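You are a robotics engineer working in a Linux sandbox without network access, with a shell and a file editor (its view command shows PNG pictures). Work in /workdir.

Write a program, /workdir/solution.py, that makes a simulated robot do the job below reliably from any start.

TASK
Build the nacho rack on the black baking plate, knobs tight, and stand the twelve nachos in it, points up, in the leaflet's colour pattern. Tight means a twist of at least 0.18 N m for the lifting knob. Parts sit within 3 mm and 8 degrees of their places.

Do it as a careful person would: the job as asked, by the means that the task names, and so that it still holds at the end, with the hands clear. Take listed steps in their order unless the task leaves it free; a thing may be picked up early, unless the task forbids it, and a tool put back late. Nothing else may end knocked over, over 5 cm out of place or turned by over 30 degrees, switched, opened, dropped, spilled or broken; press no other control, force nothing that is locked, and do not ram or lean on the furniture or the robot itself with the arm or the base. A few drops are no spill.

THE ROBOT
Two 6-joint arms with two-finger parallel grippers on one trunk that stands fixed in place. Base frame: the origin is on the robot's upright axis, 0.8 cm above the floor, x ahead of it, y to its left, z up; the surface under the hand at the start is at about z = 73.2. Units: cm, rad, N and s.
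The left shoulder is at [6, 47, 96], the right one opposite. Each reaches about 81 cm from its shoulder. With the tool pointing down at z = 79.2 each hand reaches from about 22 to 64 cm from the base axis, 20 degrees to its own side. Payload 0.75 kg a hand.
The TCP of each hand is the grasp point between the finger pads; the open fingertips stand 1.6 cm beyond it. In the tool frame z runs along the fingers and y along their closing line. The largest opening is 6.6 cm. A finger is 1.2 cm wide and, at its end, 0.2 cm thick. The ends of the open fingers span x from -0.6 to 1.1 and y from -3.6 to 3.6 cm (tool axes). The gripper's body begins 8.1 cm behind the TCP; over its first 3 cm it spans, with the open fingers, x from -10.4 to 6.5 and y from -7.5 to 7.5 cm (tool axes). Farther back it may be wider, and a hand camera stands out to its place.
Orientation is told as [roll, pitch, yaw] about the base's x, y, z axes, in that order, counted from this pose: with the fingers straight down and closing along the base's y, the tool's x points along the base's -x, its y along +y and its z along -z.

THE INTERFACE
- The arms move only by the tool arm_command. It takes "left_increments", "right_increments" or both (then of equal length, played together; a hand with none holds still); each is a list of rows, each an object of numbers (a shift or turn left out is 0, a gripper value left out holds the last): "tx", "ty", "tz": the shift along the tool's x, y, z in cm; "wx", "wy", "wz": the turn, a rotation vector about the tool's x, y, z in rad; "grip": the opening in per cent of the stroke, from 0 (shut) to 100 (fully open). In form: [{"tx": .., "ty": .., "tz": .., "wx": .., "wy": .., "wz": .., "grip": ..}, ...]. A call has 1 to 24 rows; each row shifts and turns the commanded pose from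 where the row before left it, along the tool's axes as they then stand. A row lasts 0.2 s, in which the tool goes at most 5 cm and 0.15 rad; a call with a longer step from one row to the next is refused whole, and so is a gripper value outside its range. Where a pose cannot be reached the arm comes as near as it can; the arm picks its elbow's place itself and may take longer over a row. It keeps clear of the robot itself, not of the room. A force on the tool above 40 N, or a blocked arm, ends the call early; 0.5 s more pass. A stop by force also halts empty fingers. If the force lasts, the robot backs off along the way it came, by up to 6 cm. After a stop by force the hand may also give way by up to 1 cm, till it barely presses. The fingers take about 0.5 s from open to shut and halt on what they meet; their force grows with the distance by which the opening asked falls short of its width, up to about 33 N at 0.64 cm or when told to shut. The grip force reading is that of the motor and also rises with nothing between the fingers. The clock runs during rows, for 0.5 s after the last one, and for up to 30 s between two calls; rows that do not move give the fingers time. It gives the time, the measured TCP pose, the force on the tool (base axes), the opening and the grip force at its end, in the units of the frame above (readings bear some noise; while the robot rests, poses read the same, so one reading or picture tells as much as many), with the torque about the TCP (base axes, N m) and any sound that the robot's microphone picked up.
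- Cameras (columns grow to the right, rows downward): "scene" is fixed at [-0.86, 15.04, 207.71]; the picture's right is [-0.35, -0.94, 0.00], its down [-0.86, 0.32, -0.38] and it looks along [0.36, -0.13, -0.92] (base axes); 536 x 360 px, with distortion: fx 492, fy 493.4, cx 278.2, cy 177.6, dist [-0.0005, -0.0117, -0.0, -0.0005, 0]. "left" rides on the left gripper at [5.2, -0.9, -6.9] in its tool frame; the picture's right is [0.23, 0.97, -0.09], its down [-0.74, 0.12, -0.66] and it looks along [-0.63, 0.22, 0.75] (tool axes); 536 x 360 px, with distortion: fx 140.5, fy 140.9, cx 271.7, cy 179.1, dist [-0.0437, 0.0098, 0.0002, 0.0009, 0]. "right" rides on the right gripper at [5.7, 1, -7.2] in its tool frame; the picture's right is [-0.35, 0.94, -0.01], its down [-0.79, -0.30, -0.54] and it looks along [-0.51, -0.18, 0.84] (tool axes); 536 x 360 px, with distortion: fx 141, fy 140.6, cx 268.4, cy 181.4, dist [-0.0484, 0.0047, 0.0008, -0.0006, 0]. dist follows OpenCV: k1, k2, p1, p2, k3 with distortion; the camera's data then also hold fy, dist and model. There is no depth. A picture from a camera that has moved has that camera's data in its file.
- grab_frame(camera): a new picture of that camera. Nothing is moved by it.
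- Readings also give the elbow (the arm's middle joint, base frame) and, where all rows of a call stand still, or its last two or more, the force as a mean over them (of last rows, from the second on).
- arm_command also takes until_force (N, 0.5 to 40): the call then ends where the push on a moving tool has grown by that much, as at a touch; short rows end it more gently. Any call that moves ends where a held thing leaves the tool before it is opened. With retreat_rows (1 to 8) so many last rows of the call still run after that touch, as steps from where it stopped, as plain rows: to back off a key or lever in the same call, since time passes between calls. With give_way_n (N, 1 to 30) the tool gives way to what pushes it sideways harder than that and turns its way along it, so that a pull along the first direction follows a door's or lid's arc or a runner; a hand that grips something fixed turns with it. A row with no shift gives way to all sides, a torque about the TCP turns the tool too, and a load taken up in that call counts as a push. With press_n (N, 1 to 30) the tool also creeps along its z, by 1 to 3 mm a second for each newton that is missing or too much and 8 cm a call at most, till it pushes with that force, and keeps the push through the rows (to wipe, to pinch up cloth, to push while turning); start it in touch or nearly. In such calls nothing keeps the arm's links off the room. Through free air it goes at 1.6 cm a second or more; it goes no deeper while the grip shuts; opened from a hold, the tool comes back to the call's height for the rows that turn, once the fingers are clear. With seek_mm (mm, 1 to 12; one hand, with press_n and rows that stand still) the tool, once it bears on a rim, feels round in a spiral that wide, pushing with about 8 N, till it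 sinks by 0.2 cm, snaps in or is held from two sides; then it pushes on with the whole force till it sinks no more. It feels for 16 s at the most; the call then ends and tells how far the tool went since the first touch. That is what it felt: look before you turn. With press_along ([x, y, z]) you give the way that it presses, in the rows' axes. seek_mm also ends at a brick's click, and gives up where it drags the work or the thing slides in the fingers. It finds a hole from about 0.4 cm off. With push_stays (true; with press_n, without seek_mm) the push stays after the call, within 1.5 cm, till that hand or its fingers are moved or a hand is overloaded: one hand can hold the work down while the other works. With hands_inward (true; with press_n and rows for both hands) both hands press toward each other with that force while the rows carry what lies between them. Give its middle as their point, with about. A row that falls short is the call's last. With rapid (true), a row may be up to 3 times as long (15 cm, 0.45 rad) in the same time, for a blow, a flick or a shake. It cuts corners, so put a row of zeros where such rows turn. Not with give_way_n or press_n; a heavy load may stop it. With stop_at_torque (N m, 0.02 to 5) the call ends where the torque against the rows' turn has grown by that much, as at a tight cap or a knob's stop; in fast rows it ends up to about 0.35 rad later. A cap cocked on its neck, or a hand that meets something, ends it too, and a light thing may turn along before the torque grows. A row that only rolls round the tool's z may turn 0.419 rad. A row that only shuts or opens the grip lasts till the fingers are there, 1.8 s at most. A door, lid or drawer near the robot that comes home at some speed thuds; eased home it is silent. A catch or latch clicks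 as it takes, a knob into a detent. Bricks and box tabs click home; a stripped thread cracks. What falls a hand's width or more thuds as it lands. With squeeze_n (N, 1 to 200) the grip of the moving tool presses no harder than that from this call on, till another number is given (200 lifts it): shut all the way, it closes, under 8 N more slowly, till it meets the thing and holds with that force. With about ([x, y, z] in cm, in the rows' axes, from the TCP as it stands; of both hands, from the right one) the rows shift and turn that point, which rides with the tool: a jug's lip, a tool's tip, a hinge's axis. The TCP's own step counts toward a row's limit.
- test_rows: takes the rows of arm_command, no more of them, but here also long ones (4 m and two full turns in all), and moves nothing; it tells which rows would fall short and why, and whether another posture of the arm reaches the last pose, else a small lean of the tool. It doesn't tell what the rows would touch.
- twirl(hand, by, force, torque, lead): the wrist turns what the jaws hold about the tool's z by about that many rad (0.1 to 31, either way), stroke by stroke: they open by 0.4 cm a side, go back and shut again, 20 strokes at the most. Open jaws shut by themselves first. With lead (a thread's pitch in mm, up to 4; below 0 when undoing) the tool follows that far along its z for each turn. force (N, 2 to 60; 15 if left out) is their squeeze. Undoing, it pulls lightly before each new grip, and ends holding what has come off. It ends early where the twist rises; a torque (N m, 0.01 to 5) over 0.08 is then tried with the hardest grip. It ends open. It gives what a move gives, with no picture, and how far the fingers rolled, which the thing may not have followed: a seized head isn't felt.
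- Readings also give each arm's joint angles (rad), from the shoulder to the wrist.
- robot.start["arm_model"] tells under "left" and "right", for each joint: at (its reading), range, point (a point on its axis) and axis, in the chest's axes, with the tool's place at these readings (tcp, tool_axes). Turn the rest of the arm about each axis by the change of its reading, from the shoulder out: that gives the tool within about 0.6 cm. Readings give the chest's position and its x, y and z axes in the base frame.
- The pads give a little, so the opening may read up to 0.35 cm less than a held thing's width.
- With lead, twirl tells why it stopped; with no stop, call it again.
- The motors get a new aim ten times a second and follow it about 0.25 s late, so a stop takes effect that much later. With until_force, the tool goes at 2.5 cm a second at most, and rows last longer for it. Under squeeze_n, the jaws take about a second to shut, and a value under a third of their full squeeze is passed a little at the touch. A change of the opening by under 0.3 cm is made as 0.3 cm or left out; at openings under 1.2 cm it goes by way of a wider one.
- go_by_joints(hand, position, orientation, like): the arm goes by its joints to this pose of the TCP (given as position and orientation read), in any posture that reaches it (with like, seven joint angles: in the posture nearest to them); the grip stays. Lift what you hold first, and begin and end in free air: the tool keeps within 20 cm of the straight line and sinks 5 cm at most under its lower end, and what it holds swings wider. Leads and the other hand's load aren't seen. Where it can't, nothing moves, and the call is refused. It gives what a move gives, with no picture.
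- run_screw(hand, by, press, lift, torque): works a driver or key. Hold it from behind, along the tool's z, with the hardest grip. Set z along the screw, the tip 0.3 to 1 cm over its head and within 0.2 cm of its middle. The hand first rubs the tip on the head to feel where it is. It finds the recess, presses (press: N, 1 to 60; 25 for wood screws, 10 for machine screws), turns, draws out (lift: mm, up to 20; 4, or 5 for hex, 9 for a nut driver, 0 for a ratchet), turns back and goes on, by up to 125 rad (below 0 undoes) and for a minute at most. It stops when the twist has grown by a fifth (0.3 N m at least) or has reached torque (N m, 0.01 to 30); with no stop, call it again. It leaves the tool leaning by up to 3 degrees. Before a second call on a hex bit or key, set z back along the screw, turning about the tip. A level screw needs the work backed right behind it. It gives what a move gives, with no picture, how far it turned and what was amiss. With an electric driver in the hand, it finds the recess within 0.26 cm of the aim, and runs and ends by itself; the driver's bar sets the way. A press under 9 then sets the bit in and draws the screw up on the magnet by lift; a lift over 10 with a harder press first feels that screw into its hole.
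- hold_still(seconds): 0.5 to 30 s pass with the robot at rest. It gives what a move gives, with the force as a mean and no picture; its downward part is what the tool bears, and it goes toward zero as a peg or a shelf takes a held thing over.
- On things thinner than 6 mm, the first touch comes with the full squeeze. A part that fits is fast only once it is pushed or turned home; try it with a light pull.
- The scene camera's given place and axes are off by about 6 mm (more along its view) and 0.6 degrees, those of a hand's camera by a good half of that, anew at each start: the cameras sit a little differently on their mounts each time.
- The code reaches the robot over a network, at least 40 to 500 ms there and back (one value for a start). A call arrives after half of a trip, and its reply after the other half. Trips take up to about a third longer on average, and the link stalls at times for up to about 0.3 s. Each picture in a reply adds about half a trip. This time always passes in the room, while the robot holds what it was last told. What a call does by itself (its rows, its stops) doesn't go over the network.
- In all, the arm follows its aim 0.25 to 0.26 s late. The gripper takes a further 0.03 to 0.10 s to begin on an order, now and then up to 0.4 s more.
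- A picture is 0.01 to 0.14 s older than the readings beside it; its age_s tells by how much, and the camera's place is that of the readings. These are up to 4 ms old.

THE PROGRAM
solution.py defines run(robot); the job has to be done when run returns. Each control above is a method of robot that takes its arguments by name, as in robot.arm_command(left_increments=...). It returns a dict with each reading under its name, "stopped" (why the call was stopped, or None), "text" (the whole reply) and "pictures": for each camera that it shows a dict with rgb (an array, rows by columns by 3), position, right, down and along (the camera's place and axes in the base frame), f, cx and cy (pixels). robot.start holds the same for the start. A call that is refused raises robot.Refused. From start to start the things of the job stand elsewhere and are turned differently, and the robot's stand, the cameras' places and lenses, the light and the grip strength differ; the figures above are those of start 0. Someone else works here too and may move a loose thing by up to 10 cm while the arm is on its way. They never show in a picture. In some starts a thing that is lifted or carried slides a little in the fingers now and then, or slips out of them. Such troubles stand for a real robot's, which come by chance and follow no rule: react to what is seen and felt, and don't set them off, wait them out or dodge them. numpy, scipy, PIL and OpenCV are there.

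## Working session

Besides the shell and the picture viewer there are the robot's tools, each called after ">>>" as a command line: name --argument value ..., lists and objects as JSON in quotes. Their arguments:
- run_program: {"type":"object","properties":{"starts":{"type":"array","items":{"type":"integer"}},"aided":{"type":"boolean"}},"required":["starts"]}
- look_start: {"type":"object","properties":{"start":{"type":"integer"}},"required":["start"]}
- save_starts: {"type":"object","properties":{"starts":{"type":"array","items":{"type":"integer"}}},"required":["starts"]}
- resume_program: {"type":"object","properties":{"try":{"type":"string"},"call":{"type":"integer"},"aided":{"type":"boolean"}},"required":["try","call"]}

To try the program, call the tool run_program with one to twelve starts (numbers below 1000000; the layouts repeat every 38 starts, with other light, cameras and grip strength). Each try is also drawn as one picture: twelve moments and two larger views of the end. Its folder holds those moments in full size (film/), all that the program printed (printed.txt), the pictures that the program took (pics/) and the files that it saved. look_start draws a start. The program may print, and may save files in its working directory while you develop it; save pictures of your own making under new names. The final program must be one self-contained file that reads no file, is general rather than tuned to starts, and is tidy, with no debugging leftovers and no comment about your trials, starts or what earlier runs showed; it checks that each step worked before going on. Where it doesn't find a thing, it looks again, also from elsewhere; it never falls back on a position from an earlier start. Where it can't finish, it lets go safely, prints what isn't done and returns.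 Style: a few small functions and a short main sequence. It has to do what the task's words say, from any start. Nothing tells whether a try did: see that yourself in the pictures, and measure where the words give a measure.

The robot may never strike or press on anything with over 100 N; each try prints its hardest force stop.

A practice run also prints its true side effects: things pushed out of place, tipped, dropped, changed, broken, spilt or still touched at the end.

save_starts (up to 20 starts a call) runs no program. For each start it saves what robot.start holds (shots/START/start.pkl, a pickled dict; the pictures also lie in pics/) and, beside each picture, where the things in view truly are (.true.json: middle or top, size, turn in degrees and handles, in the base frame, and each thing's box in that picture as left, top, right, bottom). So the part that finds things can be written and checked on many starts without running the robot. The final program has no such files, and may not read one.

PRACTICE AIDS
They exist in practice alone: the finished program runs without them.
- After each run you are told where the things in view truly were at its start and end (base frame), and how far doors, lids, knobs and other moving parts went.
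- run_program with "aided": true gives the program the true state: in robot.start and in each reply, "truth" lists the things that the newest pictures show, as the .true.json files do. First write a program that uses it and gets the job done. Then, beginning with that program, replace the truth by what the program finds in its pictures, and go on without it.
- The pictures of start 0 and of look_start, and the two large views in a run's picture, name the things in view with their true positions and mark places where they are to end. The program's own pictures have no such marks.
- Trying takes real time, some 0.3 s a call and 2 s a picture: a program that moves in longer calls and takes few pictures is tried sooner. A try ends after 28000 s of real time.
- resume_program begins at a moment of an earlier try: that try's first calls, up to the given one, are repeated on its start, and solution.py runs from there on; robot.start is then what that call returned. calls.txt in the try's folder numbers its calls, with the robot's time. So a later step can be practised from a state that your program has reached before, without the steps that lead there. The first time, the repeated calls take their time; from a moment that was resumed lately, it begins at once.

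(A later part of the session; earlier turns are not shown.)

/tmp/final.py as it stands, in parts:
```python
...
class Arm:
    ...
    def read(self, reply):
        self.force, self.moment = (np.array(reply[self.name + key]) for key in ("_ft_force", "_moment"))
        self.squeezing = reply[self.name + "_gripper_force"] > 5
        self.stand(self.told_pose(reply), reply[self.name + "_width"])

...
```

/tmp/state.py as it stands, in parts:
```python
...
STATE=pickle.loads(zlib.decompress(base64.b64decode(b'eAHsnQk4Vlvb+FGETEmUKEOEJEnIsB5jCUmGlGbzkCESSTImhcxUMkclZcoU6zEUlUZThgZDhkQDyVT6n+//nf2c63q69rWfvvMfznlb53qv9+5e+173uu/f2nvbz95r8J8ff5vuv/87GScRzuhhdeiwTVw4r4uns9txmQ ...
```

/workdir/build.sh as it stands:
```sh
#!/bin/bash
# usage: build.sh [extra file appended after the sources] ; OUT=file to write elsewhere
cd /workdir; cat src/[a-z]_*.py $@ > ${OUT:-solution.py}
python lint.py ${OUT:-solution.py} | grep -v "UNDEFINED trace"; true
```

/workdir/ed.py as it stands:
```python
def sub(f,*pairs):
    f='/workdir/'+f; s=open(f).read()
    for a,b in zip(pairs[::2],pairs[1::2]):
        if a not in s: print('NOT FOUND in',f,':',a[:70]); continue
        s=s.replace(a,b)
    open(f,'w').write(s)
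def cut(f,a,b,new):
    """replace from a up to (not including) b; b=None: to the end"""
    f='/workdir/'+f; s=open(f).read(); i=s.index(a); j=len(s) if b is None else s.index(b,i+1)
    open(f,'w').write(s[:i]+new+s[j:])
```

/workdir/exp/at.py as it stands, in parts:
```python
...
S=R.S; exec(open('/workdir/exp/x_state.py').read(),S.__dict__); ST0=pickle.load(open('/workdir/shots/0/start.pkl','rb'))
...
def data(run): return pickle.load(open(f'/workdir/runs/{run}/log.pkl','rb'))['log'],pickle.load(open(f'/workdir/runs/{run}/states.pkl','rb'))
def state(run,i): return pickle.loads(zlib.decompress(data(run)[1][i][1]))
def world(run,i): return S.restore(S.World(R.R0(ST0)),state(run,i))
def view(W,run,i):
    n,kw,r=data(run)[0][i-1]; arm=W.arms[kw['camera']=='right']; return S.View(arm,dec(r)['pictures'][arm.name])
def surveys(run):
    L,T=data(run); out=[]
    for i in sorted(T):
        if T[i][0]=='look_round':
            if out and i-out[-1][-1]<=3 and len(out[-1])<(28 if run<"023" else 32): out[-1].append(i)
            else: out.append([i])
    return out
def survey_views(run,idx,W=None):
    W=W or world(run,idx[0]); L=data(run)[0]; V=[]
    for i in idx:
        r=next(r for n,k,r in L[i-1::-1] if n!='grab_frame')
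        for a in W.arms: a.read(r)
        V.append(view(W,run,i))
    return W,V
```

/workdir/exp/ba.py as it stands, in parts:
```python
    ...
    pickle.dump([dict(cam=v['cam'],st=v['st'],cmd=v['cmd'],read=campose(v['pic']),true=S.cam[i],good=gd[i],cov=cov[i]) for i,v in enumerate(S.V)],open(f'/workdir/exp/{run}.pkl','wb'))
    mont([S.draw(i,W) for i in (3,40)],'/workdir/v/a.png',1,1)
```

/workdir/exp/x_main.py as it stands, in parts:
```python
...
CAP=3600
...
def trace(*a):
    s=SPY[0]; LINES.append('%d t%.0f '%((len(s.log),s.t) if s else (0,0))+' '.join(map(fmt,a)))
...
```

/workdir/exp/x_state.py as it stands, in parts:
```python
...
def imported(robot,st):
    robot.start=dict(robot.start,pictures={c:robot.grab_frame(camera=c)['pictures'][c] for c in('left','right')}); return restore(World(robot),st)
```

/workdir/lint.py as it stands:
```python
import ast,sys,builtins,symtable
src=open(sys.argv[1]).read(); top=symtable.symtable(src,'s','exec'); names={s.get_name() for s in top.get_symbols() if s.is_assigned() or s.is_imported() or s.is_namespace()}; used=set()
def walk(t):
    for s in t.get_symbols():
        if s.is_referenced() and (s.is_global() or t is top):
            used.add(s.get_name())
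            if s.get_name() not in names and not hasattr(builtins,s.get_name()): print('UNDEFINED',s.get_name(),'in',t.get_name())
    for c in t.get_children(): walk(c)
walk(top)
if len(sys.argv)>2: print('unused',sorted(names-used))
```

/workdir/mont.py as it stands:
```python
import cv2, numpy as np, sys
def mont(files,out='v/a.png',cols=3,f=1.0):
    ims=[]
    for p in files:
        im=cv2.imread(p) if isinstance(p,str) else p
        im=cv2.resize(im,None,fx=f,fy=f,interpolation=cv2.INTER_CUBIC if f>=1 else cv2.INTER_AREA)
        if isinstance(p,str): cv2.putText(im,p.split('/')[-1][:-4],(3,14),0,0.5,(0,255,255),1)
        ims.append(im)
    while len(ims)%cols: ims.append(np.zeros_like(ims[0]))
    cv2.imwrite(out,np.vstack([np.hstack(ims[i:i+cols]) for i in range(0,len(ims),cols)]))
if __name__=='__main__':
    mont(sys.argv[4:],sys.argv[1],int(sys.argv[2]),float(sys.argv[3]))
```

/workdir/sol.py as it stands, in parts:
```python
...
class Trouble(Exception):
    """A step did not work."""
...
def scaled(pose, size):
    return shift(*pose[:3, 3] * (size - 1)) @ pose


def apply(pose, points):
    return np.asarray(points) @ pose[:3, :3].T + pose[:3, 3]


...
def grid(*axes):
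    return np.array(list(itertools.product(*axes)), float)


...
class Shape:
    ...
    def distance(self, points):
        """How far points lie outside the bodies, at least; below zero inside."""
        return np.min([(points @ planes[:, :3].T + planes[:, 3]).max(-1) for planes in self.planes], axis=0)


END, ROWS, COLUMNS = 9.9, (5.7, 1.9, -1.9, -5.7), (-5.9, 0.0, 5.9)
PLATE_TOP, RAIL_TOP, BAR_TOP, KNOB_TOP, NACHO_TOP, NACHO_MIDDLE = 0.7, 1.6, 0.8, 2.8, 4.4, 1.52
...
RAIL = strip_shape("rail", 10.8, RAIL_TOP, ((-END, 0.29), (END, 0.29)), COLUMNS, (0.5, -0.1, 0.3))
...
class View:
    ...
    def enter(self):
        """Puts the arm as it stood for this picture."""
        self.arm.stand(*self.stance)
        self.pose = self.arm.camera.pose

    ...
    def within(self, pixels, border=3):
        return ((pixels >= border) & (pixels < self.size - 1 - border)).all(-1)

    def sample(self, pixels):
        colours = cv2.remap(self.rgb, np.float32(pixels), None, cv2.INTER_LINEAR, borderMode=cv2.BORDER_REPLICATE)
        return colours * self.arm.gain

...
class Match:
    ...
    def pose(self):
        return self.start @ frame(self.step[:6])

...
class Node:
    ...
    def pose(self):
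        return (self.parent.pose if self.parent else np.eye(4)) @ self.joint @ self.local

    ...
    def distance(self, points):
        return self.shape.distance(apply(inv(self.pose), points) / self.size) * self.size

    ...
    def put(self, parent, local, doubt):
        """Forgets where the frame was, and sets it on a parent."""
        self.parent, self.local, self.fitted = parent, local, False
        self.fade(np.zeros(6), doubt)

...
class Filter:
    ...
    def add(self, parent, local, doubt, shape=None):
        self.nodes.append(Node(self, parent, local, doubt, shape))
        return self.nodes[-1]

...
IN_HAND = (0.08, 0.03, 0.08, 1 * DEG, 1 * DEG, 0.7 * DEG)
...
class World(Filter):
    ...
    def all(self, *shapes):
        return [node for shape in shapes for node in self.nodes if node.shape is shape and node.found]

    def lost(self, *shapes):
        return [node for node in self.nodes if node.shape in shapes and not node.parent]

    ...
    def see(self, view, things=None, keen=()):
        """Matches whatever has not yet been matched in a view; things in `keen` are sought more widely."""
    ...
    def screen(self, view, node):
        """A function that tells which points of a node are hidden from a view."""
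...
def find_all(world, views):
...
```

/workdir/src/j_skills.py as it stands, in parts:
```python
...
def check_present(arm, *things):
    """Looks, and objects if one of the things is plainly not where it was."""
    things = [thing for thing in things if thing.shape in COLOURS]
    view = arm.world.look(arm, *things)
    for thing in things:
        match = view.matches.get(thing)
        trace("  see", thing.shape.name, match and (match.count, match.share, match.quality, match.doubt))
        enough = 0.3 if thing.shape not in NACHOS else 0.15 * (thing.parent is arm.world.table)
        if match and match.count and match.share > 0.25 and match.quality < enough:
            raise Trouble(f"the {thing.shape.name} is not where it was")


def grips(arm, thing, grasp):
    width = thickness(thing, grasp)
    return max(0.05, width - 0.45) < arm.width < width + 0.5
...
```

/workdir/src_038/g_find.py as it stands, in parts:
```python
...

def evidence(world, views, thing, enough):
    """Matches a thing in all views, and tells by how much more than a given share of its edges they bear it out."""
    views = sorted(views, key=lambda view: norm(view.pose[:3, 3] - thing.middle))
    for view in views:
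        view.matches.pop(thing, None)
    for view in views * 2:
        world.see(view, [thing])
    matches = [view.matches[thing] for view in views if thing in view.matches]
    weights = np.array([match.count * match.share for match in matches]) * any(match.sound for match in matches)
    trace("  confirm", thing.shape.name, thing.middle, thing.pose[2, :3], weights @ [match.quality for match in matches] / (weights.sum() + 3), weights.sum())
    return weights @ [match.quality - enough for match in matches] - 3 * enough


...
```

```bash
cd /workdir && cp -r src src_040 && python - <<'EOF'
from ed import *
sub('src/g_find.py','def evidence(world, views, thing, enough):','''def slot_shades(view, rail):
    """How much darker than its ribs a rail's top is in the middle, at each spot of the slots that is in plain view."""
    along, across = np.add.outer(COLUMNS, np.linspace(-2, 2, 9)).ravel(), np.linspace(-0.75, 0.75, 16)
    view.enter()
    points = apply(rail.pose, grid(along, across, [RAIL_TOP]) * rail.size)
    sight, pixels = view.pose[:3, 3] - points, view.pixels(points)
    seen = view.within(pixels) & ~rail.world.screen(view, rail)(points) & (sight @ rail.pose[:3, 2] > 0.6 * norm(sight, axis=1))
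    seen &= norm(sight, axis=1) < 30
    light = view.sample(pixels.reshape(len(along), -1, 2)).sum(2)[seen.reshape(len(along), -1).all(1)] + 0.01
    ribs = np.minimum(np.maximum.accumulate(light, 1), np.maximum.accumulate(light[:, ::-1], 1)[:, ::-1])
    return (1 - light / ribs).max(1)


def evidence(world, views, thing, enough):''')
EOF
OUT=sol.py ./build.sh; cat > exp/t_slots.py <<'EOF'
from at import *
import glob, multiprocessing as mp
def one(run):
    L,T=data(run); out=[]
    for i in sorted(T):
        if T[i][0]=='look_round': continue
        st=state(run,i)
        if not any(n[0]=='rail' and n[1] is not None and not n[4] for n in st['nodes']): continue
        W=world(run,i); v=view(W,run,i); rails=[r for r in W.all(S.RAIL) if not r.fitted]
        W.see(v,keen=[r for r in rails if r.held or np.linalg.norm(r.middle-v.arm.tool.pose[:3,3])<10])
        for r in rails:
            s=S.slot_shades(v,r)
            if len(s)>=4: out.append((run,i,r.held,len(s),np.median(s),np.linalg.norm(r.middle-v.pose[:3,3]),v.matches[r].quality if r in v.matches and v.matches[r].count else -1))
    return out
if __name__=='__main__':
    runs=[d.split('/')[-1] for a in sys.argv[1:] for d in sorted(glob.glob(f'/workdir/runs/{a}*'))]
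    with mp.Pool(4) as p: R_=sum(p.map(one,runs),[])
    for lo,hi in((0,15),(15,22),(22,40)):
        m=np.array([r[4] for r in R_ if lo<=r[5]<hi]); print(lo,hi,len(m),np.percentile(m,[0,1,2,5,10,50,90]).round(3))
    for r in sorted(R_,key=lambda r:r[4])[:32]: print('%s %d held=%d n=%d shade %.3f dist %.0f q %.2f'%r)
EOF
nproc; cd exp && time timeout 560 python t_slots.py 040 038 2>&1 | tail -40
```

```text
2
0 15 700 [0.   0.01 0.45 0.48 0.5  0.57 0.73]
15 22 155 [0.   0.01 0.35 0.47 0.48 0.63 0.74]
22 40 42 [0.33 0.37 0.41 0.45 0.47 0.62 0.73]
038_start33 239 held=0 n=27 shade 0.001 dist 15 q 0.00
040_start1007 357 held=1 n=7 shade 0.001 dist 11 q 0.65
040_start1004 226 held=0 n=18 shade 0.001 dist 12 q 0.01
040_start1007 342 held=1 n=19 shade 0.003 dist 14 q 0.51
040_start1007 360 held=1 n=7 shade 0.005 dist 11 q 0.65
038_start110 65 held=0 n=23 shade 0.006 dist 11 q 0.00
038_start14 87 held=0 n=25 shade 0.007 dist 12 q 0.00
038_start78 158 held=0 n=18 shade 0.008 dist 15 q 0.03
038_start78 154 held=0 n=17 shade 0.009 dist 18 q 0.00
040_start1007 345 held=1 n=16 shade 0.010 dist 12 q 0.52
040_start1004 78 held=0 n=25 shade 0.010 dist 13 q 0.00
040_start1007 377 held=0 n=21 shade 0.011 dist 13 q 0.54
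038_start76 151 held=0 n=27 shade 0.014 dist 15 q 0.00
038_start110 381 held=0 n=26 shade 0.025 dist 15 q 0.00
038_start82 175 held=0 n=22 shade 0.043 dist 14 q 0.03
040_start1007 53 held=0 n=19 shade 0.333 dist 22 q 1.00
038_start97 108 held=0 n=5 shade 0.349 dist 21 q 0.99
040_start1009 95 held=0 n=4 shade 0.423 dist 20 q 0.91
038_start81 65 held=0 n=15 shade 0.432 dist 26 q 1.00
040_start1010 62 held=0 n=6 shade 0.443 dist 23 q 0.99
038_start86 252 held=1 n=9 shade 0.444 dist 9 q 0.91
038_start14 77 held=1 n=15 shade 0.444 dist 9 q 0.98
038_start82 313 held=1 n=9 shade 0.447 dist 12 q 0.64
040_start1006 357 held=1 n=9 shade 0.448 dist 12 q 0.83
038_start86 249 held=1 n=9 shade 0.450 dist 9 q 0.92
038_start14 284 held=0 n=27 shade 0.454 dist 16 q 0.98
040_start1006 233 held=1 n=17 shade 0.462 dist 12 q 0.96
038_start14 228 held=0 n=23 shade 0.462 dist 14 q 0.97
040_start1009 106 held=0 n=5 shade 0.464 dist 22 q 0.96
040_start1006 354 held=1 n=9 shade 0.464 dist 12 q 0.81
040_start1010 141 held=0 n=9 shade 0.465 dist 29 q 1.00
038_start81 224 held=0 n=26 shade 0.465 dist 16 q 1.00
real	1m31.143s
user	2m57.792s
sys	0m2.243s
```

```bash
cd /workdir && python - <<'EOF'
from ed import *
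cut('src/g_find.py','def slot_shades','def evidence','''def slot_shades(view, rail, side):
    """How much darker a rail's top (side 1) or bottom (-1) is in the middle than at its ribs, at the spots in plain view."""
    along, across = np.add.outer(COLUMNS, np.linspace(-2, 2, 9)).ravel(), np.linspace(-0.75, 0.75, 16)
    view.enter()
    points = apply(rail.pose, grid(along, across, [RAIL_TOP * (side > 0)]) * rail.size)
    sight, pixels = view.pose[:3, 3] - points, view.pixels(points)
    facing = (side * sight @ rail.pose[:3, 2] > 0.45 * norm(sight, axis=1)) & (norm(sight, axis=1) < 30)
    seen = facing & view.within(pixels) & ~rail.world.screen(view, rail)(points)
    light = view.sample(pixels.reshape(len(along), -1, 2)).sum(2)[seen.reshape(len(along), -1).all(1)] + 0.01
    ribs = np.minimum(np.maximum.accumulate(light, 1), np.maximum.accumulate(light[:, ::-1], 1)[:, ::-1])
    return (1 - light / ribs).max(1)


def top_mistaken(views, thing):
    """Whether the views show a rail's supposed top to be plain, or its supposed bottom to be slotted."""
    votes = [side * (shade - 0.15) < 0 for view in views if thing.shape is RAIL
             for side in (1, -1) for shade in slot_shades(view, thing, side)]
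    trace("  slots", len(votes), sum(votes)) if votes else None
    return sum(votes) > max(4, 0.6 * len(votes))


''')
sub('src/g_find.py','''    return weights @ [match.quality - enough for match in matches] - 3 * enough
''','''    margin = weights @ [match.quality - enough for match in matches] - 3 * enough
    return -1 if margin > 0 and top_mistaken(views, thing) else margin
''')
sub('src/j_skills.py','''    """Looks, and objects if one of the things is plainly not where it was."""''','''    """Looks, and objects if one of the things is plainly not where or not as it was."""''',
'''            raise Trouble(f"the {thing.shape.name} is not where it was")
''','''            raise Trouble(f"the {thing.shape.name} is not where it was")
        if top_mistaken([view], thing):
            thing.put(thing.parent, thing.local @ scaled(RAIL.faces[2], thing.size), IN_HAND)
            raise Trouble("the rail's slots are on another side")
''')
EOF
OUT=sol.py ./build.sh; cat exp/t_stray.py; grep -n "^IN_HAND\|^PLAY_" src/*.py; cd exp; python t_stray.py 040_start1007 2 2>&1 | grep -i "rail\|slots" | cut -c1-140 | tail -32
```

```text
# t_stray.py RUN survey_no [last index] : redo a survey offline with the logged close-ups
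import sys; sys.path[:0]=['/workdir/exp']
from at import *
from mont import mont
from ov import drawm
import time,os
run=sys.argv[1]; k=int(sys.argv[2]); SV=surveys(run); idx=SV[k][:16 if run<"023" else 20]; L,T=data(run)
end=int(sys.argv[3]) if len(sys.argv)>3 else next((i for i in sorted(T) if i>idx[0] and T[i][0] not in('look_round','look_closely')),len(L))
W,V=survey_views(run,idx); P=survey_views(run,[i for i in sorted(T) if idx[-1]<i<end],W)[1]
S.trace=lambda *a:R.show(*a) if os.environ.get('ALL') or not a[0].startswith('  ') else 0
r=next(r for n,k,r in L[idx[-1]::-1] if n!='grab_frame'); W.reply=r
def close(W,spot):
    c=[v for v in P if v not in V and np.linalg.norm(v.pose[:3,3]-spot)<23 and v.pose[:3,2]@(spot-v.pose[:3,3])/np.linalg.norm(v.pose[:3,3]-spot)>.6]
    return sorted(c,key=lambda v:np.linalg.norm(v.pose[:3,3]-spot))[:5]
S.look_closely=close; t0=time.time()
S.find_all(W,V); lost=W.lost(*S.COUNTS)
for shapes in S.KINDRED:
    if W.lost(*shapes): S.find_strays(W,V,shapes)
print('lost',[t.shape.name for t in W.lost(*S.COUNTS)],'%.0fs'%(time.time()-t0))
ims=[]
for t in lost:
    if t.found:
        for v in sorted(V,key=lambda v:np.linalg.norm(v.pose[:3,3]-t.middle)+99*(not(t in v.matches and v.matches[t].count)))[:3]:
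            v.enter(); d=np.linalg.norm(v.pose[:3,3]-t.middle)/t.shape.radius*3; ims.append(cv2.resize(drawm(S,v,3,(t.middle,(1800/d,1350/d))),(200,150)))
if ims: mont(ims,'/tmp/st_%s.png'%run,6)
src/f_scene.py:4:IN_HAND = (0.08, 0.03, 0.08, 1 * DEG, 1 * DEG, 0.7 * DEG)
src/f_scene.py:5:PLAY_LYING = np.diag(spread(0.7, 0, 0, 6) ** 2)
src/f_scene.py:6:PLAY_SEATED = np.diag(spread(0.2, 0.3, 5, 3) ** 2)
src/f_scene.py:7:PLAY_HELD = np.diag(np.square((0.5, 0.04, 0.4, 1.5 * DEG, 8 * DEG, 0.7 * DEG)))
```

```bash
cd /workdir/exp; python -c "
from at import *
print([(s[0],len(s)) for s in surveys('040_start1007')][:4])"; ALL=1 python t_stray.py 040_start1007 2 2>&1 | tail -4| cut -c1-200
```

```text
[(8, 20), (277, 20), (594, 20), (862, 20)]
  confirm knob [26.97 31.99 75.87] [ 0.03 -0.93  0.36] 0.85 214.98
  confirm knob [26.99 32.   75.86] [-0.02  0.93  0.36] 0.83 233.74
STRAY knob (array([26.99, 32.  , 75.86]), array([-0.02,  0.93,  0.36]))
lost [] 7s
```

```bash
cd /workdir/exp; ALL=1 python t_stray.py 040_start1007 1 2>&1 | grep -i "rail\|slots\|lost" | cut -c1-140 | tail -14; ls -d ../runs/02[0-3]* ../runs/03[67]* | tr '\n' ' '; grep -l "STRAY rail" ../runs/*/trace.txt
```

```text
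  confirm rail [70.2  30.3  75.57] [0. 0. 1.] 0.00 0.00
  confirm rail [ 43.8  -22.2   75.57] [0. 0. 1.] 0.00 0.00
  confirm rail [ 39.6  -21.6   75.57] [0. 0. 1.] 0.00 0.00
  confirm rail [ 51.38 -18.86  77.25] [0.01 0.02 1.  ] 0.49 575.97
  confirm rail [ 51.39 -18.79  77.07] [ 0.    1.   -0.01] 0.80 397.25
  slots 9 0
  confirm rail [ 51.4  -18.77  77.18] [ 0.   -0.01 -1.  ] 0.79 329.68
  slots 117 0
  confirm rail [ 51.38 -18.79  77.07] [ 0. -1.  0.] 0.78 410.26
  slots 9 9
  confirm rail [ 51.38 -18.8   77.07] [ 0.  1. -0.] 0.78 414.59
  slots 9 0
STRAY rail (array([ 51.38, -18.8 ,  77.07]), array([ 0.,  1., -0.]))
lost [] 21s
../runs/020_start1 ../runs/020_start12 ../runs/020_start4 ../runs/020_start9 ../runs/021_start1 ../runs/021_start4 ../runs/021_start9 ../runs/022_start11 ../runs/022_start17 ../runs/022_start29 ../runs/022_start7 ../runs/023_start13 ../runs/023_start15 ../runs/023_start16 ../runs/023_start18 ../runs/036_start1 ../runs/036_start12 ../runs/036_start13 ../runs/036_start15 ../runs/036_start16 ../runs/036_start18 ../runs/036_start19 ../runs/036_start20 ../runs/036_start22 ../runs/036_start25 ../runs/036_start26 ../runs/036_start4 ../runs/037_start14 ../runs/037_start15 ../runs/037_start22 ../runs/037_start27 ../runs/037_start28 ../runs/037_start29 ../runs/037_start30 ../runs/037_start31 ../runs/037_start33 ../runs/037_start34 ../runs/037_start36 ../runs/037_start37 ../runs/021_start1/trace.txt
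../runs/021_start9/trace.txt
../runs/022_start11/trace.txt
../runs/024_start32/trace.txt
../runs/036_start4/trace.txt
../runs/038_start110/trace.txt
../runs/038_start82/trace.txt
../runs/040_start1007/trace.txt
```

```bash
cd /workdir/exp; cat > t_side.py <<'EOF'
exec(open('t_stray.py').read().split("ims=[]")[0])
rows=[]
for t in [t for t in lost if t.shape is S.RAIL and t.found]:
    print('top dir',t.pose[:3,2].round(2))
    for v in V:
        v.enter(); s=v.pose[:3,3]-t.middle; d=np.linalg.norm(s); c=s@t.pose[:3,2]/d
        if d<32 and abs(c)>.25 and t in v.matches and v.matches[t].count:
            side=np.sign(c); g=S.grid(np.linspace(-11,11,440),np.linspace(-1.3,1.3,52),[1.6*(side>0)]).reshape(440,52,3).swapaxes(0,1)
            px=v.pixels(S.apply(t.pose,g*t.size)); im=cv2.remap(v.picture['rgb'],np.float32(px),None,cv2.INTER_CUBIC)[...,::-1].copy()
            im=cv2.resize(im,None,fx=1.5,fy=1.5); cv2.putText(im,'cos %.2f d %.0f'%(c,d),(3,12),0,.45,(0,255,255),1); rows.append(im)
            print('%.2f %.0f'%(c,d),S.slot_shades(v,t,side).round(2))
mont(rows,'/workdir/v/a.png',2)
EOF
python t_side.py 040_start1007 1 2>&1 | tail -12
```

```text
FOUND [1, 2, 3, 2, 2, 4, 4, 4] 0.98 0
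SPOT bar [ 59.1  -15.9   77.79] 0.95
STRAY rail (array([ 51.38, -18.8 ,  77.07]), array([ 0.,  1., -0.]))
lost [] 20s
top dir [ 0.35 -0.94 -0.  ]
0.50 28 []
-0.27 26 []
-0.47 31 [0.02 0.06 0.   0.   0.   0.   0.   0.   0.  ]
0.43 19 []
-0.42 17 []
```

View /workdir/v/a.png

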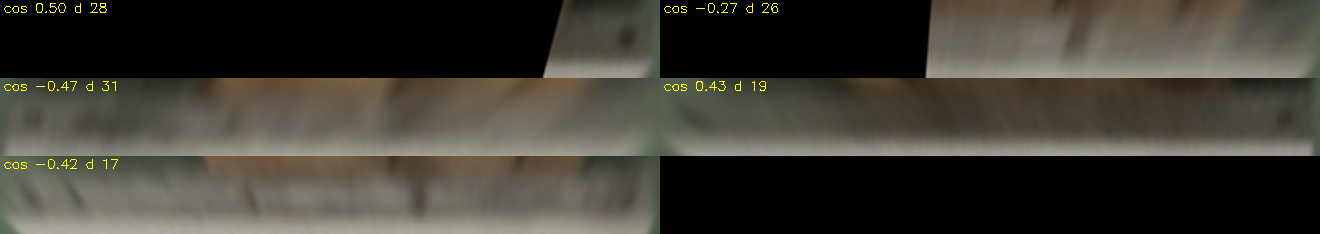

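```bash
cd /workdir && python - <<'EOF'
from ed import *
sub('src/g_find.py','''    sight, pixels = view.pose[:3, 3] - points, view.pixels(points)
    facing = (side * sight @ rail.pose[:3, 2] > 0.45 * norm(sight, axis=1)) & (norm(sight, axis=1) < 30)
''','''    sight, pixels = (view.pose[:3, 3] - points) @ rail.pose[:3, :3], view.pixels(points)
    facing = (side * sight[:, 2] > norm(sight * (0.75, 1.3, 0), axis=1)) & (norm(sight, axis=1) < 30)
''')
EOF
OUT=sol.py ./build.sh; cat > exp/t_slots.py <<'EOF'
from at import *
import glob, multiprocessing as mp
def note(out,run,i,kind,V,r):
    for side in(1,-1):
        s=np.concatenate([S.slot_shades(v,r,side) for v in V])
        if len(s)>=5: out.append((run,i,kind,side,len(s),np.median(s),S.top_mistaken(V,r),max([v.matches[r].quality for v in V if r in v.matches and v.matches[r].count]+[-1]),r.pose[2,2]))
def one(run):
    L,T=data(run); out=[]
    for i in sorted(T):
        if T[i][0]!='look': continue
        st=state(run,i)
        if not any(n[0]=='rail' and n[1] is not None and not n[4] for n in st['nodes']): continue
        W=world(run,i); v=view(W,run,i); rails=[r for r in W.all(S.RAIL) if not r.fitted and (r.held or r.distance(v.arm.tool.pose[:3,3])<7)]
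        W.see(v,keen=rails)
        for r in rails: note(out,run,i,'held' if r.held else 'lying',[v],r)
    idx=surveys(run)[0][:20]; W,V=survey_views(run,idx); W.reply=next(r for n,k,r in L[idx[-1]::-1] if n!='grab_frame'); S.trace=lambda *a:0
    S.find_all(W,V)
    if W.lost(S.RAIL): print(run,'LOST',len(W.lost(S.RAIL)))
    for r in W.all(S.RAIL): note(out,run,idx[0],'survey',V,r)
    return out
if __name__=='__main__':
    runs=[d.split('/')[-1] for a in sys.argv[1:] for d in sorted(glob.glob(f'/workdir/runs/{a}*'))]
    S.trace=lambda *a:0
    with mp.Pool(2) as p: R_=sum(p.map(one,runs,1),[])
    for k in('held','lying','survey'):
        m=np.array([r[5] for r in R_ if r[2]==k]); print(k,len(m),np.percentile(m,[0,1,2,5,10,50,90]).round(3))
    for r in sorted(R_,key=lambda r:r[5])[:22]+[r for r in R_ if r[8]<0.9][:12]: print('%s %d %s side %d n=%d shade %.3f mistaken %d q %.2f up %.2f'%r)
EOF
cd exp && time timeout 570 python t_slots.py 040 038 2>&1 | tail -45; cat mkstate.py x_res.py
```

```text
held 286 [0.   0.01 0.45 0.48 0.49 0.57 0.7 ]
lying 461 [0.   0.01 0.12 0.48 0.5  0.56 0.74]
survey 78 [0.33 0.37 0.39 0.41 0.43 0.51 0.56]
038_start33 239 lying side 1 n=27 shade 0.001 mistaken 1 q 0.00 up 1.00
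040_start1007 357 held side 1 n=7 shade 0.001 mistaken 1 q 0.65 up 1.00
040_start1004 226 lying side 1 n=18 shade 0.001 mistaken 1 q 0.01 up 1.00
040_start1007 342 held side 1 n=19 shade 0.003 mistaken 1 q 0.51 up 0.70
040_start1007 360 held side 1 n=7 shade 0.005 mistaken 1 q 0.65 up 1.00
038_start14 87 lying side 1 n=24 shade 0.007 mistaken 1 q 0.00 up 1.00
038_start78 158 lying side 1 n=18 shade 0.008 mistaken 1 q 0.03 up 1.00
038_start110 65 lying side 1 n=21 shade 0.009 mistaken 1 q 0.00 up 1.00
040_start1007 345 held side 1 n=16 shade 0.010 mistaken 1 q 0.52 up 0.70
040_start1007 377 lying side 1 n=20 shade 0.010 mistaken 1 q 0.54 up 1.00
040_start1004 78 lying side 1 n=25 shade 0.010 mistaken 1 q 0.00 up 1.00
038_start76 151 lying side 1 n=27 shade 0.014 mistaken 1 q 0.00 up 1.00
038_start110 381 lying side 1 n=26 shade 0.025 mistaken 1 q 0.00 up 1.00
038_start82 175 lying side 1 n=22 shade 0.043 mistaken 1 q 0.03 up 1.00
038_start14 8 survey side 1 n=23 shade 0.332 mistaken 0 q 1.00 up 1.00
038_start97 8 survey side 1 n=67 shade 0.377 mistaken 0 q 1.00 up 1.00
038_start14 8 survey side 1 n=59 shade 0.397 mistaken 0 q 1.00 up 1.00
040_start1005 8 survey side 1 n=78 shade 0.402 mistaken 0 q 1.00 up 1.00
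038_start97 8 survey side 1 n=80 shade 0.405 mistaken 0 q 1.00 up 1.00
038_start97 8 survey side 1 n=82 shade 0.416 mistaken 0 q 1.00 up 1.00
038_start81 8 survey side 1 n=72 shade 0.421 mistaken 0 q 1.00 up 1.00
040_start1010 8 survey side 1 n=85 shade 0.422 mistaken 0 q 1.00 up 1.00
040_start1007 342 held side 1 n=19 shade 0.003 mistaken 1 q 0.51 up 0.70
040_start1007 345 held side 1 n=16 shade 0.010 mistaken 1 q 0.52 up 0.70
038_start110 488 held side 1 n=18 shade 0.662 mistaken 0 q 0.84 up 0.88
038_start110 491 held side 1 n=16 shade 0.641 mistaken 0 q 0.87 up 0.89
# mkstate.py RUN PICTURE_CALL -> /tmp/state.py (state just before that picture; resume at that call)
import sys,base64,pickle
T=pickle.load(open(f'/workdir/runs/{sys.argv[1]}/states.pkl','rb')); i=min(k for k in T if k>=int(sys.argv[2])); print('resume at',i)
open('/tmp/state.py','w').write('import zlib,base64\nSTATE=pickle.loads(zlib.decompress(base64.b64decode(%r)))\n'%base64.b64encode(T[i][1]))
def job(robot):
    global twist
    W=imported(robot,STATE); N=[0]
    def tw(arm):
        N[0]+=1
        arm.ease(); arm.grip(3.8); arm.roll(-2-arm.rolled,.41)
        if N[0]==2:
            for tq in (0.25,0.25):
                r=W.call(robot.twirl,hand=arm.name,by=3,torque=tq,lead=1); arm.command=arm.reading
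                trace('TWIRL',[l for l in r['text'].split('\n') if not l.startswith(('left_','right_','chest'))],arm.rolled)
        arm.grip(0,squeeze_n=200)
        for k in range(50 if N[0]==1 else 10):
            r=arm.send([{'wz':.03}]*(2 if k<25 else 4)+[{}]*2)
            trace("twist", "%.3f" % arm.rolled, arm.moment, arm.force, arm.width)
            if k%2==0: W.shoot(arm)
            if arm.rolled>2.9: break
        arm.command=arm.reading
        return True
    twist=tw
    for step in list(steps(W))[2:3]: fill(W,step)
real	2m49.949s
user	5m28.737s
sys	0m3.933s
```

```bash
cd /workdir && cat exp/x_state.py | tail -12; python exp/mkstate.py 040_start1007 326; cat > exp/x_res2.py <<'EOF'
_job=job
def job(robot):
    global World, CAP
    W=imported(robot,STATE); World=lambda r:W; CAP=1250
    _job(robot)
EOF
./build.sh exp/x_main.py exp/x_state.py /tmp/state.py exp/x_res2.py
```

```text
    return dict(scale=W.scale,cov=W.covariance,maps=(getattr(W,'surface',None),W.hills),arms=[{k:getattr(a,k) for k in('mount','gain','command','reading','width')} for a in W.arms],homes={N.index(b):h for b,h in getattr(W,'homes',{}).items()},
      nodes=[(n.shape and n.shape.name,N.index(n.parent) if n.parent else None,n.local,n.span,n.fitted) for n in N])
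def restore(W,st):
    left=list(W.nodes); M=[]
    for name,*_ in st['nodes']: M.append(next(n for n in left if (n.shape and n.shape.name)==name)); left.remove(M[-1])
    for a,d in zip(W.arms,st['arms']): a.mount,a.gain,a.command=d['mount'],d['gain'],d['command']; a.stand(d['reading'],d['width'])
    for n,(name,par,local,span,fit) in zip(M,st['nodes']): n.local,n.parent,n.fitted=local,None if par is None else M[par],fit
    i=np.r_[tuple(n.span for n in M)+(-1,)]; j=np.r_[tuple(n[3] for n in st['nodes'])+(-1,)]
    W.covariance[:]=0; W.covariance[np.ix_(i,i)]=st['cov'][np.ix_(j,j)]
    W.scale=st['scale']; W.surface,W.hills=[m if m is None or m.shape==CELLS.shape[:2] else np.pad(m,((0,0),(7,CELLS.shape[1]-7-m.shape[1])),'edge') for m in st['maps']]; W.open=W.surface; W.homes={M[k]:h for k,h in st['homes'].items()}; return W
def imported(robot,st):
    robot.start=dict(robot.start,pictures={c:robot.grab_frame(camera=c)['pictures'][c] for c in('left','right')}); return restore(World(robot),st)
resume at 328
```

>>> resume_program --try "040_start1007" --call 328 --aided true

```text
start 1007: the program ran to its end; ended at 1252 s after 466 calls; force stops 1, the hardest at 48 N; side effects: none; picture: runs/041_start1007/film.png
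truly, at the start (base frame, cm): baking plate middle [52.1, 4.4, 76.8], turned -73.0 degrees; slotted rail middle [27.4, 12.4, 75.5], turned -84.0 degrees; slotted rail middle [53.1, -32.2, 75.5], turned -176.0 degrees; slotted rail middle [32.0, 15.1, 75.5], turned -81.0 degrees; slotted rail middle [36.8, 16.5, 75.5], turned -83.0 degrees; clamp bar middle [34.3, 39.5, 75.1], turned -88.0 degrees; clamp bar middle [30.5, -27.6, 75.1], turned -173.0 degrees; spinach nacho middle [50.3, 28.4, 77.4], turned 109.0 degrees; spinach nacho middle [56.9, -21.7, 77.4], turned -82.0 degrees; spinach nacho middle [46.6, 27.1, 77.4], turned -71.0 degrees; spinach nacho middle [52.2, -15.2, 77.4], turned 98.0 degrees; beetroot nacho middle [40.6, 32.4, 77.4], turned -70.0 degrees; beetroot nacho middle [58.3, -12.8, 76.9], turned 94.0 degrees; beetroot nacho middle [44.3, 33.7, 77.4], turned -71.0 degrees; beetroot nacho middle [53.1, -22.2, 77.4], turned 97.0 degrees; corn nacho middle [49.2, -22.7, 77.4], turned 97.0 degrees
truly, at the end (base frame, cm): baking plate middle [27.4, -6.0, 76.6], turned 0.0 degrees; slotted rail middle [27.5, -11.6, 76.0], turned 1.0 degrees; slotted rail middle [35.9, 13.7, 75.5], turned 14.0 degrees; slotted rail middle [27.5, -7.9, 76.0], turned 0.0 degrees; slotted rail middle [27.5, -4.2, 76.0], turned 0.0 degrees; clamp bar middle [34.3, 39.5, 75.1], turned -88.0 degrees; clamp bar middle [30.5, -27.6, 75.1], turned -173.0 degrees; spinach nacho middle [50.3, 28.4, 77.4], turned 109.0 degrees; spinach nacho middle [56.9, -21.7, 77.4], turned -82.0 degrees; spinach nacho middle [46.6, 27.1, 77.4], turned -71.0 degrees; spinach nacho middle [52.1, -15.0, 77.4], turned 97.0 degrees; beetroot nacho middle [40.6, 32.4, 77.4], turned -70.0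 degrees; beetroot nacho middle [58.3, -12.8, 76.9], turned 94.0 degrees; beetroot nacho middle [44.3, 33.7, 77.4], turned -71.0 degrees; beetroot nacho middle [53.0, -22.1, 77.4], turned 97.0 degrees; corn nacho middle [49.4, -22.8, 77.4], turned 97.0 degrees
Trouble: the rail's slots are on another side (with a rail)
Trouble: the rail is not where it was
Trouble: the rail does not go into its place (with a rail)
Trouble: stopped in row 7 (left hand): the arm was blocked; the commanded pose is now the measured one (with a rail)
Trouble: stopped in row 3 (left hand): the force on the tool passed its limit at 48 N (the readings are from after the stop); the commanded pose is now the measured one (with a rail)
Trouble: left hand out of reach, approached as far as the arm can
Trouble: the plate is out of reach
Trouble: the plate is out of reach
EXC Cap()
calls 466 t 1252 cpu 83
```

```bash
cd /workdir; grep "TROUBLE\|CARRY\|FOUND\|STRAY\|SLIDE" runs/041_start1007/trace.txt | cut -c1-150 | head -24; cat exp/tt.sh; head -3 exp/lg.py
```

```text
50 t559 FOUND (1 2 4 2 2 4 4 4) 0.98 0
50 t559 CARRY rail [51.11 -18.12 77.08] to None right 2.26 [-5.91 1.27 0.78] [0.17 -0.98 -0.00]
68 t593 TROUBLE the rail's slots are on another side
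70 t597 CARRY rail [35.37 1.08 92.13] to [30.00 4.00 74.78] right 0.34 [-5.76 -1.33 0.78] [0.17 0.99 0.00]
129 t682 FOUND (1 2 4 2 2 4 4 4) 0.98 0
129 t682 CARRY rail [30.15 4.30 75.72] to None left 3.02 [2.91 -1.27 0.78] [-0.17 0.98 -0.00]
159 t730 CARRY rail [35.90 0.13 91.04] to [28.00 6.00 74.78] right 3.33 [-2.86 0.00 2.22] [0.17 0.00 -0.99]
174 t746 CARRY rail [27.90 5.98 74.79] to [47.34 1.25 75.47] left 0.28 [2.91 -0.00 2.15] [-0.17 0.00 -0.98]
178 t754 TROUBLE the rail is not where it was
226 t827 FOUND (1 2 4 2 2 4 4 4) 0.98 0
226 t827 CARRY rail [31.68 0.67 74.79] to [47.36 1.21 75.48] left 0.28 [-2.91 0.00 2.15] [0.17 0.00 -0.98]
252 t892 TROUBLE the rail does not go into its place
254 t895 CARRY rail [46.93 2.78 80.42] to [28.00 6.00 74.80] left 0.50 [-3.00 0.00 2.22] [0.15 0.00 -0.99]
255 t898 TROUBLE stopped in row 7 (left hand): the arm was blocked; the commanded pose is now the measured one
257 t901 CARRY rail [45.98 3.02 86.38] to [28.00 6.00 74.80] left 0.50 [-3.00 0.00 2.22] [0.15 0.00 -0.99]
258 t903 TROUBLE stopped in row 3 (left hand): the force on the tool passed its limit at 48 N (the readings are from after the stop); the commanded po
260 t906 CARRY rail [45.16 4.23 88.07] to [28.00 6.00 74.80] left 0.50 [-3.00 0.00 2.22] [0.15 0.00 -0.99]
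271 t918 TROUBLE left hand out of reach, approached as far as the arm can
319 t990 FOUND (1 2 3 2 1 4 4 4) 0.98 0
331 t1042 STRAY rail ([29.47 5.36 76.01] [0.04 -0.02 1.00])
342 t1078 STRAY knob ([27.61 -14.20 76.26] [-0.00 0.00 1.00])
342 t1078 CARRY knob [27.61 -14.20 74.90] to [38.00 8.00 74.77] left 1.07 [-0.04 0.08 2.52] [0.17 -0.30 -0.94]
366 t1110 CARRY rail [29.50 5.36 75.33] to [36.00 14.00 74.77] left 0.72 [-0.00 0.00 2.03] [0.00 0.00 -1.00]
390 t1137 TROUBLE the plate is out of reach
#!/bin/bash
# tt.sh RUN lo hi [grep -v pattern]
awk -v a=$2 -v b=$3 '$1>=a && $1<=b' /workdir/runs/$1/trace.txt | grep -v "${4:-confirm\|  slot\|racked}" | sed 's/; the commanded pose.*//' | cut -c1-170
# lg.py RUN lo hi [names] : calls, with truth of things whose name contains one of names
import sys,pickle,numpy as np
np.set_printoptions(precision=2,suppress=True,linewidth=200)
```

View /workdir/runs/041_start1007/film.png

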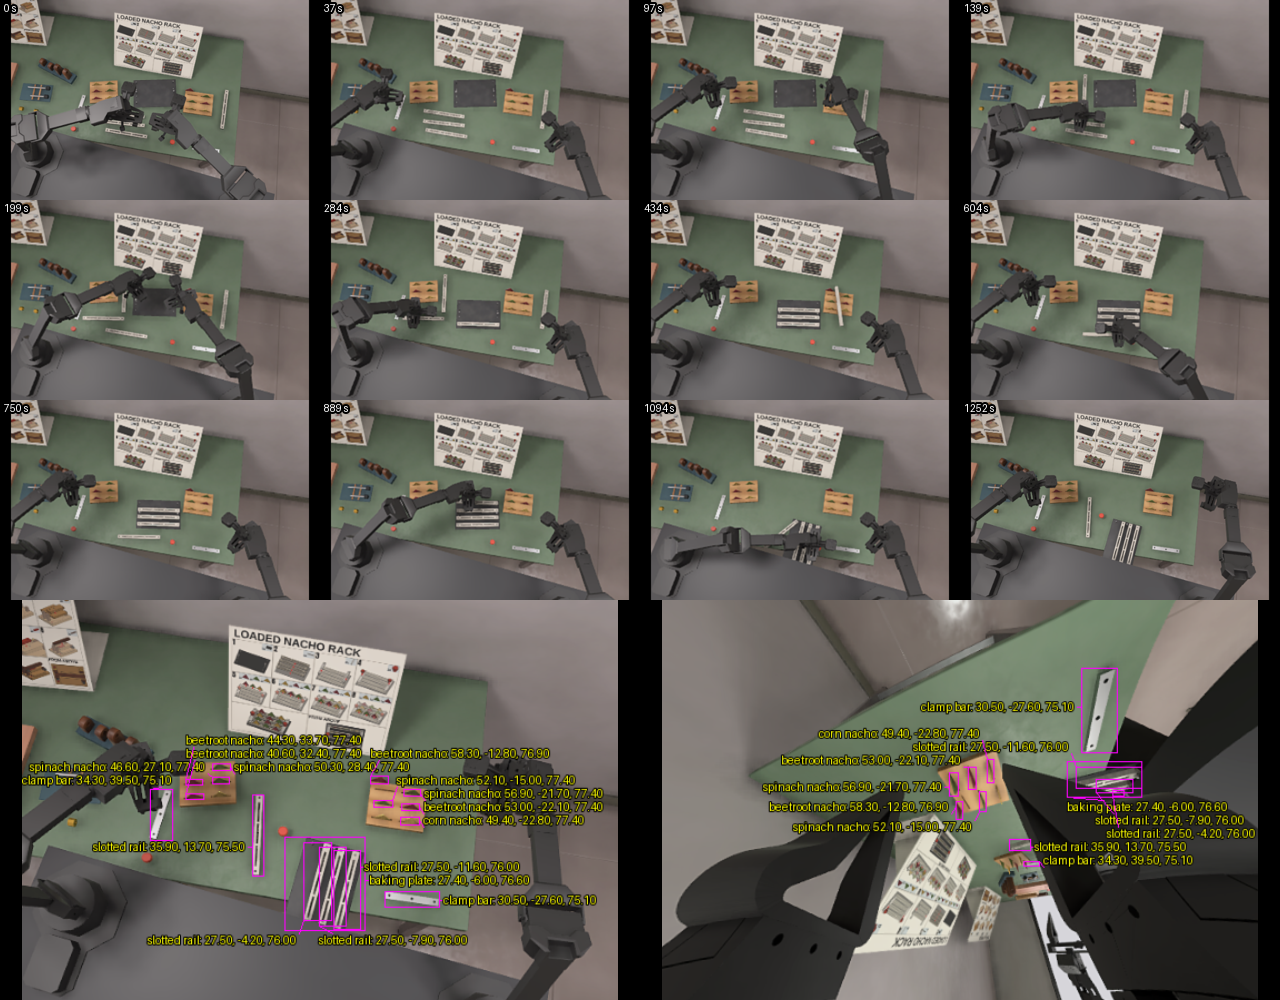

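```bash
cd /workdir && exp/tt.sh 041_start1007 234 262 "confirm\|slots\|CARRY" | cut -c1-150; python exp/lg.py 041_start1007 243 263 plate | cut -c1-200
```

```text
234 t840 close 0.56 0.04 [0.03 -0.02 0.00 -0.15 -0.88 0.05] [0.20 -0.50 1.60]
235 t841 close 0.09 0.13 [0.13 0.03 0.00 -0.04 -1.23 0.07] [-1.00 1.50 1.60]
236 t842 grip 1.64 [-0.08 0.00 0.09 0.00 -1.11 0.00]
239 t847   see rail (24 0.16 0.57 6.84)
239 t847   see plate (84 0.15 0.77 2.94)
239 t847 close 1.73 0.31 [0.18 -0.15 -0.00 0.47 -0.38 -0.64] [-2.80 3.10 0.70]
240 t848 close 1.30 0.31 [-0.17 0.24 0.00 0.28 0.27 0.12] [1.00 -0.30 1.50]
242 t849   see rail (24 0.16 0.57 6.85)
242 t849   see plate (71 0.13 0.80 24.74)
242 t849 close 0.95 0.21 [-0.03 0.17 0.00 0.24 0.11 -0.19] [0.50 -1.60 1.50]
243 t851 close 0.34 0.22 [0.22 0.05 0.00 0.22 -0.29 -0.08] [-1.70 0.90 0.30]
244 t852 close 0.02 0.26 [0.25 0.01 0.00 0.10 -0.52 -0.10] [-5.10 5.20 0.20]
245 t853 close -0.10 0.16 [0.14 -0.07 0.00 0.05 -0.34 -0.11] [-5.90 5.80 0.70]
245 t853 lower 2.34 [0.14 -0.07 0.00 0.05 -0.34 -0.11] [-5.90 5.80 0.70]
246 t854 lower 2.36 [0.04 -0.10 0.00 -0.06 -0.23 -0.01] [-7.10 8.50 4.70]
247 t854 lower 2.37 [-0.00 -0.12 0.00 -0.18 -0.06 0.09] [-2.90 4.00 7.40]
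248 t871 seek None [5.20 -6.40 6.60]
249 t871   see rail (25 0.17 0.64 6.83)
249 t871   see plate (48 0.08 0.72 14.41)
249 t871 lower 1.87 [0.10 -0.08 -0.00 -0.54 0.74 -0.28] [5.20 -6.40 6.60]
250 t889 seek None [-2.50 0.20 5.10]
251 t889   see rail (25 0.17 0.71 6.84)
251 t889   see plate (46 0.08 0.83 22.25)
251 t889 lower 1.85 [0.79 0.05 -0.01 -0.45 0.86 -1.75] [-2.50 0.20 5.10]
252 t892 TROUBLE the rail does not go into its place
255 t898 !! stopped in row 7 (left hand): the arm was blocked
255 t898 TROUBLE stopped in row 7 (left hand): the arm was blocked
258 t903 !! stopped in row 3 (left hand): the force on the tool passed its limit at 48 N (the readings are from after the stop)
258 t903 TROUBLE stopped in row 3 (left hand): the force on the tool passed its limit at 48 N (the readings are from after the stop)
262 t909 close 3.35 3.00 [0.20 2.07 0.03 0.64 -1.30 -5.34] [3.30 2.00 1.60]
243 t851 arm_ l n1  pos[46.3   4.41 80.45] f[-1.7  0.9  0.3] w1.64 g27  
       baking plate [41.5, -0.4, 76.8] -76.0 [22.4, 15.2, 4.2] [74.7, 78.9]
244 t852 arm_ l n1  pos[46.33  4.45 80.14] f[-5.1  5.2  0.2] w1.64 g26  
245 t853 arm_ l n1  pos[46.43  4.36 80.01] f[-5.9  5.8  0.7] w1.64 g27  
246 t854 arm_ l n1  pos[46.48  4.28 80.02] f[-7.1  8.5  4.7] w1.64 g27  
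247 t854 arm_ l n1  pos[46.51  4.25 80.02] f[-2.9  4.   7.4] w1.64 g27  
248 t871 arm_ l n3  pos[46.39  4.36 79.42] f[ 5.2 -6.4  6.6] w1.72 g27 {'press_n': 6, 'seek_mm': 4} 
       baking plate [41.5, -0.3, 76.8] -76.0 [22.4, 15.2, 4.2] [74.7, 78.9]
249 t0 grab {'camera': 'left'} 
250 t889 arm_ l n3  pos[46.02  5.   79.4 ] f[-2.5  0.2  5.1] w1.72 g27 {'press_n': 6, 'seek_mm': 4} 
       baking plate [41.1, 0.1, 76.8] -74.0 [22.4, 15.2, 4.2] [74.7, 78.9]
251 t0 grab {'camera': 'left'} 
252 t892 arm_ l n9  pos[46.44  4.85 80.78] f[-0.9  1.  -2.7] w1.72 g27  
       baking plate [41.9, 0.6, 77.6] -79.0 [22.4, 15.2, 4.2] [74.6, 80.6]
253 t892 arm_ r n1 grip100 pos[ 33.63 -36.9   96.09] f[-3.2 -1.6 -0.9] w6.60 g0  
254 t895 arm_ l n9  pos[46.08  5.64 82.87] f[ 12.9 -13.1 -14.8] w1.73 g27  
       baking plate [39.9, 0.2, 78.8] -67.0 [22.4, 15.2, 4.2] [74.5, 83.0]
255 t898 arm_ l n7  pos[45.87  5.79 84.76] f[ 2.6 -2.3 -2.7] w1.77 g27  stopped in row 7 (left hand): the arm was blocked; the comma
       baking plate [38.5, -1.0, 79.5] -57.0 [22.4, 15.2, 4.2] [74.4, 84.5]
256 t898 arm_ r n1 grip100 pos[ 33.63 -36.9   96.08] f[0.5 0.9 0.4] w6.60 g0  
       baking plate [38.4, -1.0, 79.4] -57.0 [22.4, 15.2, 4.2] [74.4, 84.4]
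257 t901 arm_ l n9  pos[45.33  5.76 89.  ] f[ 6.  -7.4 -8.4] w1.90 g27  
       baking plate [36.7, -4.3, 79.6] -34.0 [22.4, 15.2, 4.2] [74.5, 84.7]
258 t903 arm_ l n10  pos[44.86  6.97 85.58] f[-6.7  5.8 -4.7] w1.79 g26  stopped in row 3 (left hand): the force on the tool passed i
       baking plate [36.6, -4.4, 78.5] -32.0 [22.4, 15.2, 4.2] [74.6, 82.5]
259 t904 arm_ r n1 grip100 pos[ 33.63 -36.9   96.08] f[0.3 0.1 0.1] w6.60 g0  
260 t906 arm_ l n8  pos[44.61  6.83 90.85] f[-3.   3.5 -5.8] w1.83 g27  
       baking plate [35.9, -4.3, 79.9] -24.0 [22.4, 15.2, 4.2] [74.5, 85.3]
261 t909 arm_ l n10  pos[28.82  9.82 80.35] f[3.3 2.  1.6] w2.18 g27  
       baking plate [27.4, -6.1, 76.6] -1.0 [22.4, 15.2, 4.2] [74.3, 79.0]
262 t0 grab {'camera': 'left'} 
263 t911 arm_ l n2  pos[28.64  9.98 79.62] f[4.4 5.1 1.4] w2.21 g28  
       baking plate [27.3, -6.0, 76.6] 0.0 [22.4, 15.2, 4.2] [74.3, 79.0]
```

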